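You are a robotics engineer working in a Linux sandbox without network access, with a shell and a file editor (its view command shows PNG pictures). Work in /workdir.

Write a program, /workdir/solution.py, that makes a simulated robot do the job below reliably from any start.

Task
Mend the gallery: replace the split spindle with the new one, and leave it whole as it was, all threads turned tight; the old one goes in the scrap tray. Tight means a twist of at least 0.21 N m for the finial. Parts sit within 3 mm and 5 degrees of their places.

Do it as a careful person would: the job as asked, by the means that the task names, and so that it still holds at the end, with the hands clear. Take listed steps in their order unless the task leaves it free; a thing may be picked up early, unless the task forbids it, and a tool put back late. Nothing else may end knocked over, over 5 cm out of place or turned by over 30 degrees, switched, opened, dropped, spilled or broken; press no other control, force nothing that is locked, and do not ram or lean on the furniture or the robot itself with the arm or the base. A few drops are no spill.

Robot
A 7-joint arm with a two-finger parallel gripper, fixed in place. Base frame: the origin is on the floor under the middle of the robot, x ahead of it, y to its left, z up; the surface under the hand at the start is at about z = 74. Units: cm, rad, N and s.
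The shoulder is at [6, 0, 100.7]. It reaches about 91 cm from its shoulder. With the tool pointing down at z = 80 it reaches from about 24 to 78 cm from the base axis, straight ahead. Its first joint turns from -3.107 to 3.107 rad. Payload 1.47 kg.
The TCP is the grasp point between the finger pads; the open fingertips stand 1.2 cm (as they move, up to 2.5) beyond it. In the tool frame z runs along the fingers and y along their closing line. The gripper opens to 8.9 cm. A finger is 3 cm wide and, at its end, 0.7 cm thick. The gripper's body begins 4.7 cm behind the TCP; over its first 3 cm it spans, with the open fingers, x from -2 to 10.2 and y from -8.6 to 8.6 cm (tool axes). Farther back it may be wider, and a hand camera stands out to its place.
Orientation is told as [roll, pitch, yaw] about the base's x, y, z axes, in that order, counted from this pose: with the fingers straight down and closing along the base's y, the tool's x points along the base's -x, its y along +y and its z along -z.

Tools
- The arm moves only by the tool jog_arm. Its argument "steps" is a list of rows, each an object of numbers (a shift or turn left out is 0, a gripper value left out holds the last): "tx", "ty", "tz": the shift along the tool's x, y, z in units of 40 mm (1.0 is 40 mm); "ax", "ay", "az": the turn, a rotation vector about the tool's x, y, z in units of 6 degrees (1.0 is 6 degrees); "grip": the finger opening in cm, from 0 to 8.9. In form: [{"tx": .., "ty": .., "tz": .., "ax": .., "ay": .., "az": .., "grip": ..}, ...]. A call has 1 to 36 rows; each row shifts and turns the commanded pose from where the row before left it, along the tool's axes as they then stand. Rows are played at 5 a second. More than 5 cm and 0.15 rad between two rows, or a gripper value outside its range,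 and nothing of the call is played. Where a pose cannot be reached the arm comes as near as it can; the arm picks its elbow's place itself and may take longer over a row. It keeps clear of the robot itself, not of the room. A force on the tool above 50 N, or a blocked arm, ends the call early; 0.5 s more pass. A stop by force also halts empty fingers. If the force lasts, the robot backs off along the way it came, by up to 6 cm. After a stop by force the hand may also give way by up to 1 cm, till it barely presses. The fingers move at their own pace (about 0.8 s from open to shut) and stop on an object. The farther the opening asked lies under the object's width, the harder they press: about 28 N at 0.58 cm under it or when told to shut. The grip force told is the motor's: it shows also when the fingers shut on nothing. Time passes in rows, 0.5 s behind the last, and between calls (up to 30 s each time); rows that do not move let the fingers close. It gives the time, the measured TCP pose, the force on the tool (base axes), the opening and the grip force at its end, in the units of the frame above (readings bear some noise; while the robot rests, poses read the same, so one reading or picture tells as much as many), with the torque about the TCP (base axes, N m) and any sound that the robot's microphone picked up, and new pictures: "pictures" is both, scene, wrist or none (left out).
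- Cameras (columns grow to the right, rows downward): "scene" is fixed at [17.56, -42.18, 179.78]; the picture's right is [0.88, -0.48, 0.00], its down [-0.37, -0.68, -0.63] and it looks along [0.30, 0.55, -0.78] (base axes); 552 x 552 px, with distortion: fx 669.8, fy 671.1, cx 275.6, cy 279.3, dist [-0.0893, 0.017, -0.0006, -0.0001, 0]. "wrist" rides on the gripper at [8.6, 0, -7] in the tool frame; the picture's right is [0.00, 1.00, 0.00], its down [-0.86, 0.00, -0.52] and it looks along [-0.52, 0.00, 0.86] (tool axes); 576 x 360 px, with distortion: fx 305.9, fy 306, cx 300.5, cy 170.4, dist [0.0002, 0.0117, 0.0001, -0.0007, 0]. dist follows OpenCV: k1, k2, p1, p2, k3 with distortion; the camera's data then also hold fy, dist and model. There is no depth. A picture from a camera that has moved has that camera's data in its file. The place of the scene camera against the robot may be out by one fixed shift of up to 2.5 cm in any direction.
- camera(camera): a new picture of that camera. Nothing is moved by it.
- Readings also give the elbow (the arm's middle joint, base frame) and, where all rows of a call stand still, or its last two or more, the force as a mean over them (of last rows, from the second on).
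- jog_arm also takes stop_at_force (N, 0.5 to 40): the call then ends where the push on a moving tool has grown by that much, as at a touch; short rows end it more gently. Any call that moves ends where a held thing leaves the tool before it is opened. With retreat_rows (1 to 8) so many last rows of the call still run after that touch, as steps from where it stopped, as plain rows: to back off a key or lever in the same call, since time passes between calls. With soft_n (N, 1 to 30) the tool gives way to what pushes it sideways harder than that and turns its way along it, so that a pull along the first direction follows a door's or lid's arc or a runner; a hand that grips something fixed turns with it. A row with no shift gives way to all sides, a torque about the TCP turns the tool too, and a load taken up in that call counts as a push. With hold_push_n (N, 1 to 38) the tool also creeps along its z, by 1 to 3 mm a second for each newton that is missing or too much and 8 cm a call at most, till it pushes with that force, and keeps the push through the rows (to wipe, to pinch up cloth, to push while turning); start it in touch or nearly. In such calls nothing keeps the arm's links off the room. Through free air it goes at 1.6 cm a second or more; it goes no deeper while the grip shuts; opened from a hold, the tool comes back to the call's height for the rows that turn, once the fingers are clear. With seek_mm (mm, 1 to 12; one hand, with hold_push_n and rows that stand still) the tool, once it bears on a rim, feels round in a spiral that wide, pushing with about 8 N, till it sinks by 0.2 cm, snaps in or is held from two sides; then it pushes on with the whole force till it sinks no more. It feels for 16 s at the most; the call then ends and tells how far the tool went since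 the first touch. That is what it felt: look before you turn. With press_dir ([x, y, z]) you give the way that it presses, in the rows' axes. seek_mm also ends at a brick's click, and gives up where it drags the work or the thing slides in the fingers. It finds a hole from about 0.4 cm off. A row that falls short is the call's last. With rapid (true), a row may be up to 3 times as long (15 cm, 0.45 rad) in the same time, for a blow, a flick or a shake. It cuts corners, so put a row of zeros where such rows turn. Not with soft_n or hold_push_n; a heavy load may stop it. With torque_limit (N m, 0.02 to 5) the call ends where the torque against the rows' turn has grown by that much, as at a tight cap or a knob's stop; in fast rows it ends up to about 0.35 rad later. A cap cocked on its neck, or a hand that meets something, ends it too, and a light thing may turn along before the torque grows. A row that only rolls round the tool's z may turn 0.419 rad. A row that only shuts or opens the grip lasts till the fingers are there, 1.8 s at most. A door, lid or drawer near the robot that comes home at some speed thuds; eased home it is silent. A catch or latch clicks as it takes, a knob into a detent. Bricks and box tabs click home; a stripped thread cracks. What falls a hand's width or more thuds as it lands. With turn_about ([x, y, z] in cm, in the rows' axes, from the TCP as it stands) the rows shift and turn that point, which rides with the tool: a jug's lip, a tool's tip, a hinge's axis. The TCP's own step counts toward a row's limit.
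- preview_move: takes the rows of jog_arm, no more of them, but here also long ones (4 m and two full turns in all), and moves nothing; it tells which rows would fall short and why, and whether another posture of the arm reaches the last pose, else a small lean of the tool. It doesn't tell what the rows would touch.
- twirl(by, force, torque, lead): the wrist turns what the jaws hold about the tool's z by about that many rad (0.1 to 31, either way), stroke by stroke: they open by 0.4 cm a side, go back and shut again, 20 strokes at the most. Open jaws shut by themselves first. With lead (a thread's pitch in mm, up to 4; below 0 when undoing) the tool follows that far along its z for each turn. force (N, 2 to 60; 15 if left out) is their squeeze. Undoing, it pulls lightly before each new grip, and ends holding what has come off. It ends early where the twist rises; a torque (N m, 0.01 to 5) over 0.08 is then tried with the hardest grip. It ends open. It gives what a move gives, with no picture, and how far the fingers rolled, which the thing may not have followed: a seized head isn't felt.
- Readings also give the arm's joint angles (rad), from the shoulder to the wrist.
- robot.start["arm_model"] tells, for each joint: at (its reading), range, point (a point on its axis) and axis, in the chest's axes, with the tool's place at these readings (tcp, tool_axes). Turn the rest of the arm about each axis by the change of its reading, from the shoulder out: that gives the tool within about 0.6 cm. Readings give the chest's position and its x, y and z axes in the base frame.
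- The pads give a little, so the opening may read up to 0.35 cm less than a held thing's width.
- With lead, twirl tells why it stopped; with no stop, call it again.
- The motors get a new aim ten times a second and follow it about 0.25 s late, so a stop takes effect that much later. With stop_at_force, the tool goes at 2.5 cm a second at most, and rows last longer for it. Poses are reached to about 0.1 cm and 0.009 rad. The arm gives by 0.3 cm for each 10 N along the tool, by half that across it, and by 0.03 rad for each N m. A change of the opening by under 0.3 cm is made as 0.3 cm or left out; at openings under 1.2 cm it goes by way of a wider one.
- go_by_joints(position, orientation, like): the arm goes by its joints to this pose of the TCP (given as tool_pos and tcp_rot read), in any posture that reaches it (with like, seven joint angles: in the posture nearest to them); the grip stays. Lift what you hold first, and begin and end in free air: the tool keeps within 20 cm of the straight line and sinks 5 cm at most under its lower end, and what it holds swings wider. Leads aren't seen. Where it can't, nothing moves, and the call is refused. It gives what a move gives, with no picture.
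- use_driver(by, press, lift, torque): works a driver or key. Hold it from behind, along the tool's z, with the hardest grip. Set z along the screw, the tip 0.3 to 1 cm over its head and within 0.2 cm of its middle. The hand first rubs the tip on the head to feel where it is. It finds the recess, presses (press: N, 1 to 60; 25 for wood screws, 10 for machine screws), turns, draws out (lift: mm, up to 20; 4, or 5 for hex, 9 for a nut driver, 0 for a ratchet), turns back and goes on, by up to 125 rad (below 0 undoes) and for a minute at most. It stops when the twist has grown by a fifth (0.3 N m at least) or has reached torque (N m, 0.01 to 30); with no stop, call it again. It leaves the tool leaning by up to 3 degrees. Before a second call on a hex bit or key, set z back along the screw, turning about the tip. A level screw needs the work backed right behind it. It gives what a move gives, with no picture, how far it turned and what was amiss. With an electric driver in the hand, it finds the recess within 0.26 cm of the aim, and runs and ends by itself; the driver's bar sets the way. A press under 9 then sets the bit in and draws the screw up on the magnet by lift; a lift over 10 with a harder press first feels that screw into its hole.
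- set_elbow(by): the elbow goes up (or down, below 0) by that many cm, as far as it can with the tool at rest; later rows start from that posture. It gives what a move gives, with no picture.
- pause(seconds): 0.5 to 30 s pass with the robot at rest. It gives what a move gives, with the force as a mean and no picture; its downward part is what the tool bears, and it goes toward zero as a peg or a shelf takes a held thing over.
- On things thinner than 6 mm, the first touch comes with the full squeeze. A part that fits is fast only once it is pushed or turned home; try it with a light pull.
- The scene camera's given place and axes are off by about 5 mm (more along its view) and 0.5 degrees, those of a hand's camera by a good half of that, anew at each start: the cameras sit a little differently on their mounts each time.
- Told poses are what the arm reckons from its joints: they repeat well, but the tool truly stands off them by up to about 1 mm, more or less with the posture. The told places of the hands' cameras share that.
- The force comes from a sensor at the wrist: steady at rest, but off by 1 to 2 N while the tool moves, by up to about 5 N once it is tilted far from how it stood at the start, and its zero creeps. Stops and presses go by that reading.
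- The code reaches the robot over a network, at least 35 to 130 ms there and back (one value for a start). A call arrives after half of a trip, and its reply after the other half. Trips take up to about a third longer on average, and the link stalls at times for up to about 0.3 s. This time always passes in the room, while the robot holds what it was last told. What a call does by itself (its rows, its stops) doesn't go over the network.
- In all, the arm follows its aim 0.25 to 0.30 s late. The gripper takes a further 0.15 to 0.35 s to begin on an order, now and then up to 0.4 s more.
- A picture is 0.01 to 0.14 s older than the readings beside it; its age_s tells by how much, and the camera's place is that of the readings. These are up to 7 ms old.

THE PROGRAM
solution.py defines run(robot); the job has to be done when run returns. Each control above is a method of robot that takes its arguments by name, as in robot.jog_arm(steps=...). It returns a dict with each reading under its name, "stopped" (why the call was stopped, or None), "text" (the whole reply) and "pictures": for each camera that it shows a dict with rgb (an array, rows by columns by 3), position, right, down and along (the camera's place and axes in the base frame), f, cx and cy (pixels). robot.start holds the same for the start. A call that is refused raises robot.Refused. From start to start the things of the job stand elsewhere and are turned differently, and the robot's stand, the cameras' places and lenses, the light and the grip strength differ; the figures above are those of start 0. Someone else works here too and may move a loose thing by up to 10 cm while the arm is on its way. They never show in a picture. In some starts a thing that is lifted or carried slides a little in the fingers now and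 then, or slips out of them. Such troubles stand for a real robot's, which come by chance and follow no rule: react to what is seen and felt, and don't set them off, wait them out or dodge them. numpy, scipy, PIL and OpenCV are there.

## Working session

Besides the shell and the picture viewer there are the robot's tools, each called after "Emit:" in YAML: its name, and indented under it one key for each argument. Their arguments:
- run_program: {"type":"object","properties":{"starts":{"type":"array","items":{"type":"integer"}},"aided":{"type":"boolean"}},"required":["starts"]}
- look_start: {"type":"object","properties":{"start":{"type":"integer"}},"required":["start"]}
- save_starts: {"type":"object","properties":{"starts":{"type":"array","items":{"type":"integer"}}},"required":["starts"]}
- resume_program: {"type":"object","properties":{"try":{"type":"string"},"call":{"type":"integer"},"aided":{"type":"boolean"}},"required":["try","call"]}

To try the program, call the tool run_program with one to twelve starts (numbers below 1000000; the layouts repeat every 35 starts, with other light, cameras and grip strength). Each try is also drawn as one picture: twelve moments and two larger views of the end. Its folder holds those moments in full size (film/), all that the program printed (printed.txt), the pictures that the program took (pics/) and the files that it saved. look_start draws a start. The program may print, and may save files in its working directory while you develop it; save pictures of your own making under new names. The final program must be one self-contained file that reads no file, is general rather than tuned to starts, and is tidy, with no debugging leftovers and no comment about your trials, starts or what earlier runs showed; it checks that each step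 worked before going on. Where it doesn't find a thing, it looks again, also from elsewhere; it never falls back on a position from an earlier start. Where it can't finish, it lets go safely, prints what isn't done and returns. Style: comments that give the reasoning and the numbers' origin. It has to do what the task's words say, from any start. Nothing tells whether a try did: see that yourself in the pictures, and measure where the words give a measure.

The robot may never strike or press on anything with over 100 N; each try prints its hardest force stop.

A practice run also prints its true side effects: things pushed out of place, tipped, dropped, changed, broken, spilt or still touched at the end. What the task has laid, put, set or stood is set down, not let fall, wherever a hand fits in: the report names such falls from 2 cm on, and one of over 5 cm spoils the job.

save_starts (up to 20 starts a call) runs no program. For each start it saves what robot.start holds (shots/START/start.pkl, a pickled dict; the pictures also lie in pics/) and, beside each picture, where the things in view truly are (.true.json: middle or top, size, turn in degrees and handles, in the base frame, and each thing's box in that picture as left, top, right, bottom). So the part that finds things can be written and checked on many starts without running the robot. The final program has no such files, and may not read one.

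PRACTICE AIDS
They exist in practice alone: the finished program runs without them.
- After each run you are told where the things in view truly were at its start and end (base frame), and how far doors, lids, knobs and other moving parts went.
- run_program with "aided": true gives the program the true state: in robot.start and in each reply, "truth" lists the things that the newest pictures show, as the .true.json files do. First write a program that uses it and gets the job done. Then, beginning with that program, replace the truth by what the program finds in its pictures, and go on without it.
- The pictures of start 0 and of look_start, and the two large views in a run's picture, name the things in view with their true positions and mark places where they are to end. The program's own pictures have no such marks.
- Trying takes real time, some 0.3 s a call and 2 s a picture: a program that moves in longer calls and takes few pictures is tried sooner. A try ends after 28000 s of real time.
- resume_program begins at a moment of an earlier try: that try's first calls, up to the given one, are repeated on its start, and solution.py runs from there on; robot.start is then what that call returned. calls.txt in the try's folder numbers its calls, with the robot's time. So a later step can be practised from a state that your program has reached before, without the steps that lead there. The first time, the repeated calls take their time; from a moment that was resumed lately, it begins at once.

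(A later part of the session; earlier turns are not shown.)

```bash
cd /workdir; cat dev/mont.py dev/topdown.py; cat shots/0/pics/000_scene.true.json | head -150; ls runs/011_start23 | head -80
```

```text
import sys,glob
from PIL import Image, ImageDraw
def mont(files,out,cols=3,scale=1.0):
    ims=[Image.open(f).convert('RGB') for f in files]
    w=int(max(i.width for i in ims)*scale); h=int(max(i.height for i in ims)*scale)
    W=Image.new('RGB',(w*cols,h*((len(ims)+cols-1)//cols)))
    for k,(i,f) in enumerate(zip(ims,files)):
        i=i.resize((int(i.width*scale),int(i.height*scale)),Image.LANCZOS)
        ImageDraw.Draw(i).text((3,3),'/'.join(f.split('/')[-3:]).replace('/pics',''),fill=(255,255,0))
        W.paste(i,((k%cols)*w,(k//cols)*h))
    W.save(out)
if __name__=='__main__':
    mont(sys.argv[3:],'/tmp/m.png',int(sys.argv[1]),float(sys.argv[2]))
import pickle, json, numpy as np, cv2
def proj(cam,P):
    d=P-cam['position']; z=d@cam['along']; x=d@cam['right']/z; y=d@cam['down']/z
    k1,k2,p1,p2,k3=cam['dist']; r=x*x+y*y; g=1+k1*r+k2*r*r
    u=cam['f']*(x*g+2*p1*x*y+p2*(r+2*x*x))+cam['cx']; v=cam['fy']*(y*g+p1*(r+2*y*y)+2*p2*x*y)+cam['cy']
    u[z<=0]=-1
    return u,v
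ims=[]
for s in range(35):
    st=pickle.load(open(f'../shots/{s}/start.pkl','rb'))
    th=json.load(open(f'../shots/{s}/pics/000_scene.true.json'))['things']+json.load(open(f'../shots/{s}/pics/000_wrist.true.json'))['things']
    cap=[t for t in th if t['name']=='capping'][0]
    c=np.array(cap['centre']); c[2]=74; a=np.radians(cap['yaw']); u=np.array([np.cos(a),np.sin(a),0]); v=np.array([-u[1],u[0],0])
    U,V=np.meshgrid(np.arange(-50,50,1/2.8),np.arange(45,-45,-1/2.8))
    P=c+U[...,None]*u+V[...,None]*v
    out=np.zeros(U.shape+(3,),np.uint8)
    for n in ('wrist','scene'):
        cam=st['pictures'][n]; x,y=proj(cam,P)
        im=cv2.remap(cam['rgb'],x.astype('f4'),y.astype('f4'),cv2.INTER_LINEAR)
        g=out[...,1].astype(int)>out[...,0]*1.15+3
        m=(im.sum(2)>0)&~g; out[m]=im[m]
    sh=np.array([6,0,74])-c; px=lambda p:(int((p@u+50)*2.8),int((45-p@v)*2.8))
    for r in (25,70): cv2.circle(out,px(sh),int(r*2.8),(255,255,255),1)
    lf=[t for t in th if t['name']=='leaflet']
    cv2.putText(out,str(s),(3,14),0,0.5,(255,255,0),1)
    if lf: d=np.array(lf[0]['centre'])-c; print(s,round(d@u,1),round(d@v,1),lf[0]['yaw']-cap['yaw'],end=' | ')
    ims.append(out)
W=np.vstack([np.hstack(ims[i*7:i*7+7]) for i in range(5)])
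cv2.imwrite('/tmp/m.png',W[...,::-1])
{"time_s": 0.0, "things": [{"name": "spindle", "centre": [53.0, 41.0, 78.5], "size": [1.8, 1.8, 7.8], "yaw": -90.0, "tilt": 0, "foot_top_z": [74.6, 82.4], "box": [235, 241, 243, 252]}, {"name": "spindle", "centre": [53.0, 36.0, 78.5], "size": [1.8, 1.8, 7.8], "yaw": -90.0, "tilt": 0, "foot_top_z": [74.6, 82.4], "box": [246, 258, 254, 269]}, {"name": "spindle", "centre": [53.0, 31.0, 78.5], "size": [1.8, 1.8, 7.8], "yaw": -90.0, "tilt": 0, "foot_top_z": [74.6, 82.4], "box": [258, 273, 266, 286]}, {"name": "spindle", "centre": [60.9, 51.5, 78.7], "size": [1.8, 1.8, 7.8], "yaw": -111.0, "tilt": 0, "foot_top_z": [74.8, 82.6], "box": [246, 183, 254, 207]}, {"name": "spindle", "centre": [53.0, 21.0, 78.5], "size": [1.8, 1.8, 7.8], "yaw": -90.0, "tilt": 0, "foot_top_z": [74.6, 82.4], "box": [282, 310, 291, 322]}, {"name": "top rail", "centre": [53.0, 31.0, 82.0], "size": [33.6, 3.0, 1.2], "yaw": -90.0, "tilt": 0, "foot_top_z": [81.4, 82.6]}, {"name": "capping", "centre": [53.0, 31.0, 83.2], "size": [34.8, 4.0, 1.2], "yaw": -90.0, "tilt": 0, "foot_top_z": [82.6, 83.8], "box": [214, 202, 317, 331]}, {"name": "finial", "centre": [53.0, 46.0, 85.7], "size": [2.8, 2.7, 3.9], "yaw": -90.0, "tilt": 0, "foot_top_z": [83.8, 87.7], "box": [220, 193, 234, 212]}, {"name": "finial", "centre": [53.0, 16.0, 85.7], "size": [2.8, 2.7, 3.9], "yaw": -90.0, "tilt": 0, "foot_top_z": [83.8, 87.7], "box": [293, 297, 310, 319]}, {"name": "split spindle", "centre": [53.0, 26.0, 78.5], "size": [1.8, 1.8, 7.8], "yaw": -90.0, "tilt": 0, "foot_top_z": [74.6, 82.4], "box": [270, 292, 278, 304]}, {"name": "scrap tray", "top": [57.0, 1.0, 74.4], "size": [10.4, 14.4], "yaw": -90.0}]}calls.txt
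film
film.png
pics
printed.txt
solution.py
v000_over.pkl
v001_far.pkl
v002_top.pkl
v003_endA.pkl
v004_endB.pkl
v005_fin0.pkl
v006_fin_up.pkl
v007_fin_arr.pkl
v008_fin_parked.pkl
v009_fin1.pkl
v010_fin_up.pkl
v011_fin_arr.pkl
v012_fin_parked.pkl
v013_plank_grip.pkl
v014_plank_up.pkl
v015_plank_arr.pkl
v016_plank_parked.pkl
v017_bare.pkl
v018_plank_grip.pkl
v019_plank_up.pkl
v020_plank_arr.pkl
v021_plank_parked.pkl
v022_bare.pkl
v023_old_hover.pkl
v024_old_grip.pkl
v025_old_up.pkl
v026_old_arr.pkl
v027_old_tray.pkl
v028_old_down.pkl
v029_old_laid.pkl
v030_socket.pkl
v031_far2.pkl
v032_spare_hover.pkl
v033_spare_close.pkl
v034_new_grip.pkl
v035_new_up.pkl
v036_new_arr.pkl
v037_new_in.pkl
v038_new_done.pkl
v039_plank_look.pkl
v040_plank_hover.pkl
v041_plank_grip2.pkl
v042_plank_arr2.pkl
v043_plank_on.pkl
v044_plank_done.pkl
v045_plank_look.pkl
v046_plank_hover.pkl
v047_plank_grip2.pkl
v048_plank_arr2.pkl
v049_plank_on.pkl
v050_plank_done.pkl
v051_fin_look.pkl
v052_fin_hover.pkl
v053_fin_grip2.pkl
v054_fin_arr2.pkl
v055_fin_on.pkl
v056_fin_stop.pkl
v057_fin_tight.pkl
v058_fin_look.pkl
v059_fin_hover.pkl
v060_fin_grip2.pkl
v061_fin_arr2.pkl
v062_fin_on.pkl
v063_fin_stop.pkl
v064_fin_tight.pkl
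v065_final.pkl
```

```bash
cd /workdir/dev; cat > vm.py <<'E'
import sys,pickle,glob,numpy as np,cv2
def vm(files,cols,scale,out='/tmp/m.png'):
    ims=[]
    for f in files:
        d=pickle.load(open(f,'rb')); im=np.ascontiguousarray(d['pic']['rgb'][...,::-1])
        im=cv2.resize(im,None,fx=scale,fy=scale,interpolation=cv2.INTER_CUBIC if scale>1 else cv2.INTER_AREA)
        cv2.putText(im,'/'.join(f.split('/')[-2:])[4:-4],(3,12),0,0.45,(0,255,255),1); ims.append(im)
    while len(ims)%cols: ims.append(ims[0]*0)
    cv2.imwrite(out,np.vstack([np.hstack(ims[i:i+cols]) for i in range(0,len(ims),cols)]))
if __name__=='__main__': vm(sys.argv[3:],int(sys.argv[1]),float(sys.argv[2]))
E
python3 vm.py 3 1 ../runs/011_start9/v00[0-8]*.pkl; cp /tmp/m.png /tmp/m1.png; python3 vm.py 3 1 ../runs/011_start9/v01[3-9]*.pkl ../runs/011_start9/v02[0-4]*.pkl
```

```text
(no output)
```

View /tmp/m1.png

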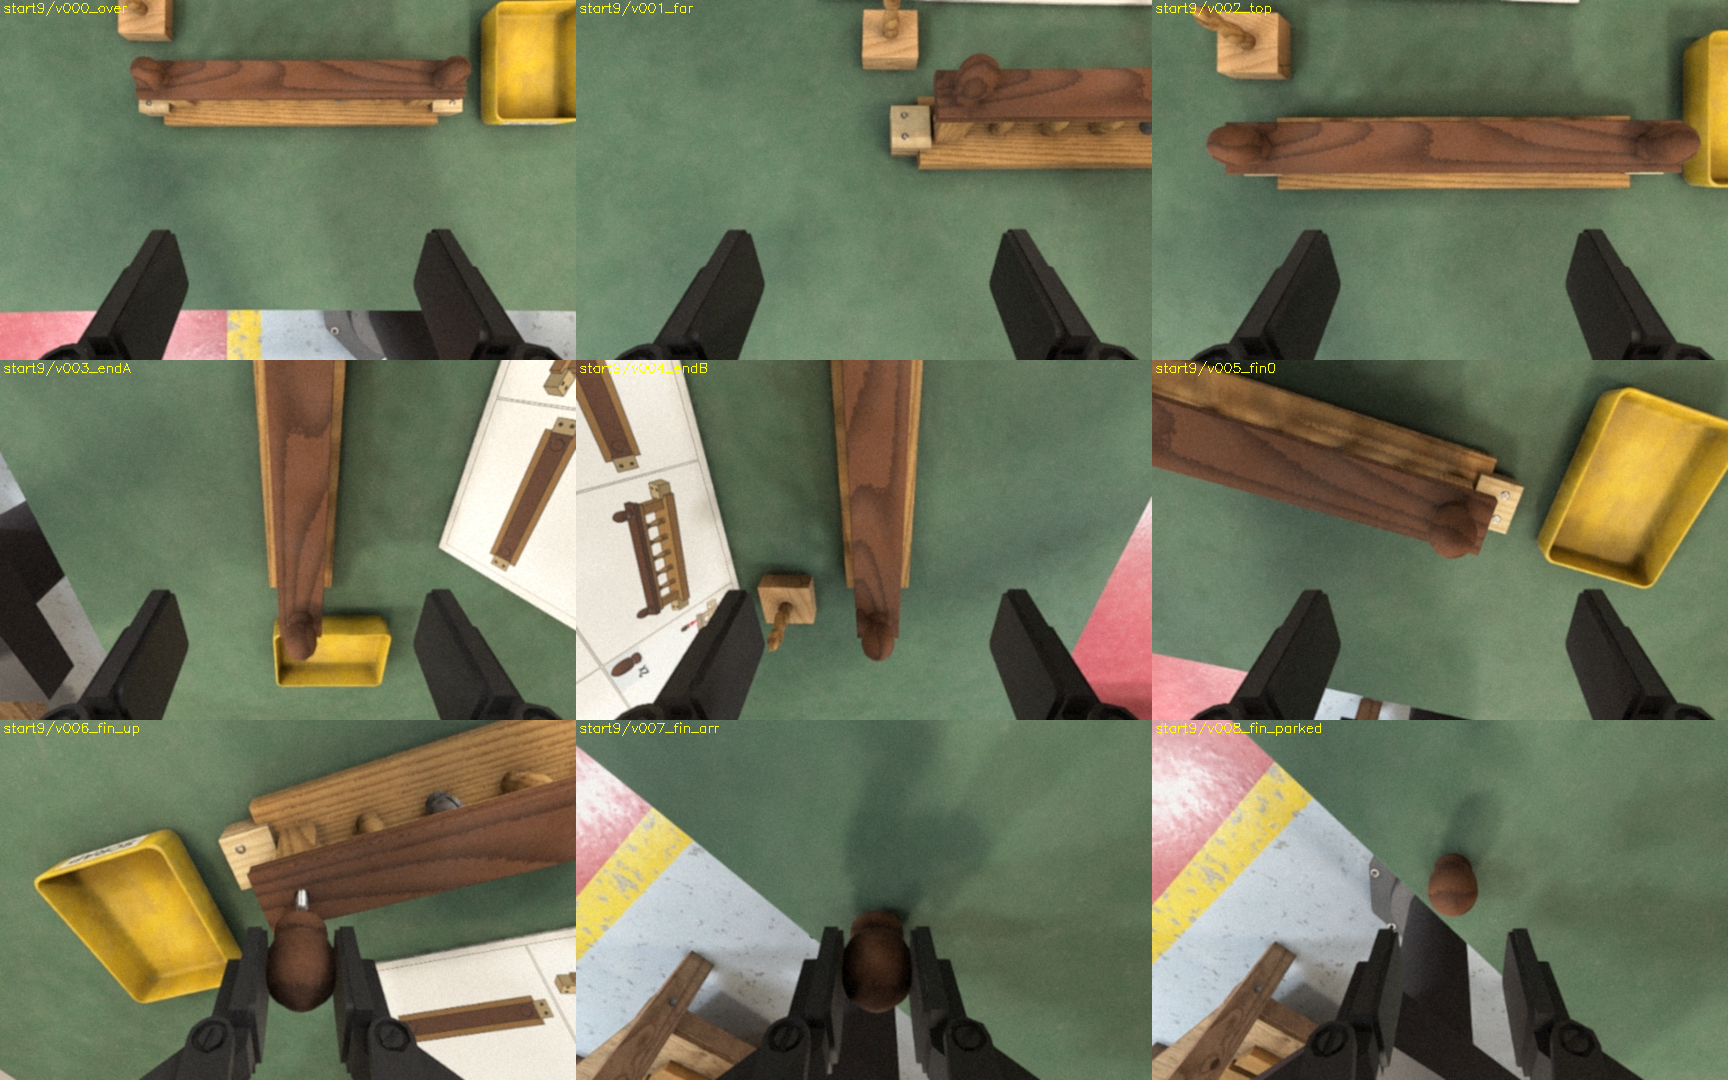

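View /tmp/m.png

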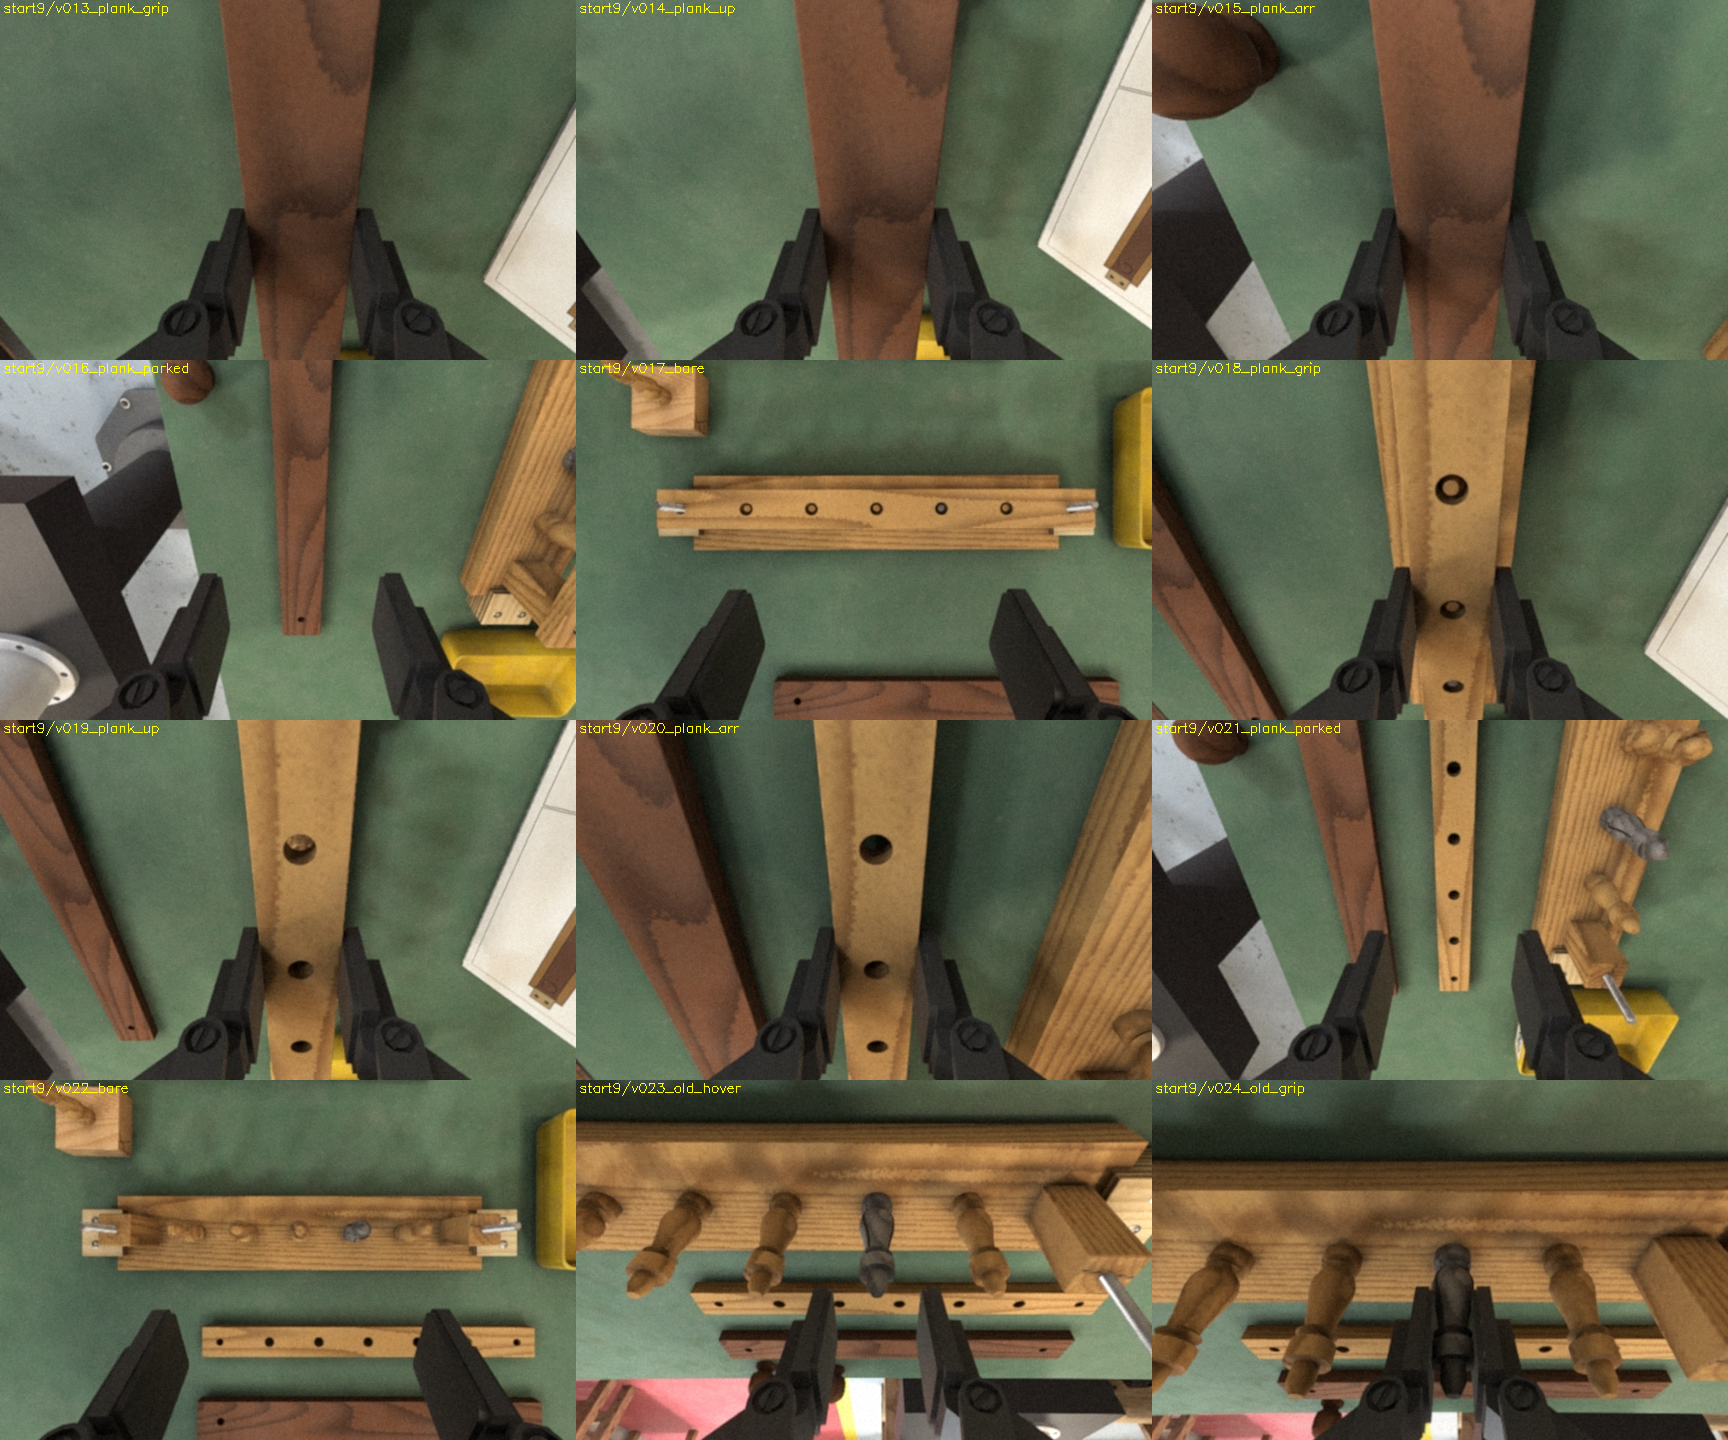

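```bash
cd /workdir/dev; python3 vm.py 3 1 ../runs/011_start9/v02[5-9]*.pkl ../runs/011_start9/v03[0-6]*.pkl; cp /tmp/m.png /tmp/m1.png; python3 vm.py 3 1 ../runs/011_start9/v03[7-9]*.pkl ../runs/011_start9/v04[0-4]*.pkl ../runs/011_start9/v05[1-5]*.pkl ../runs/011_start9/v057*.pkl  ../runs/011_start9/v065*.pkl
```

```text
(no output)
```

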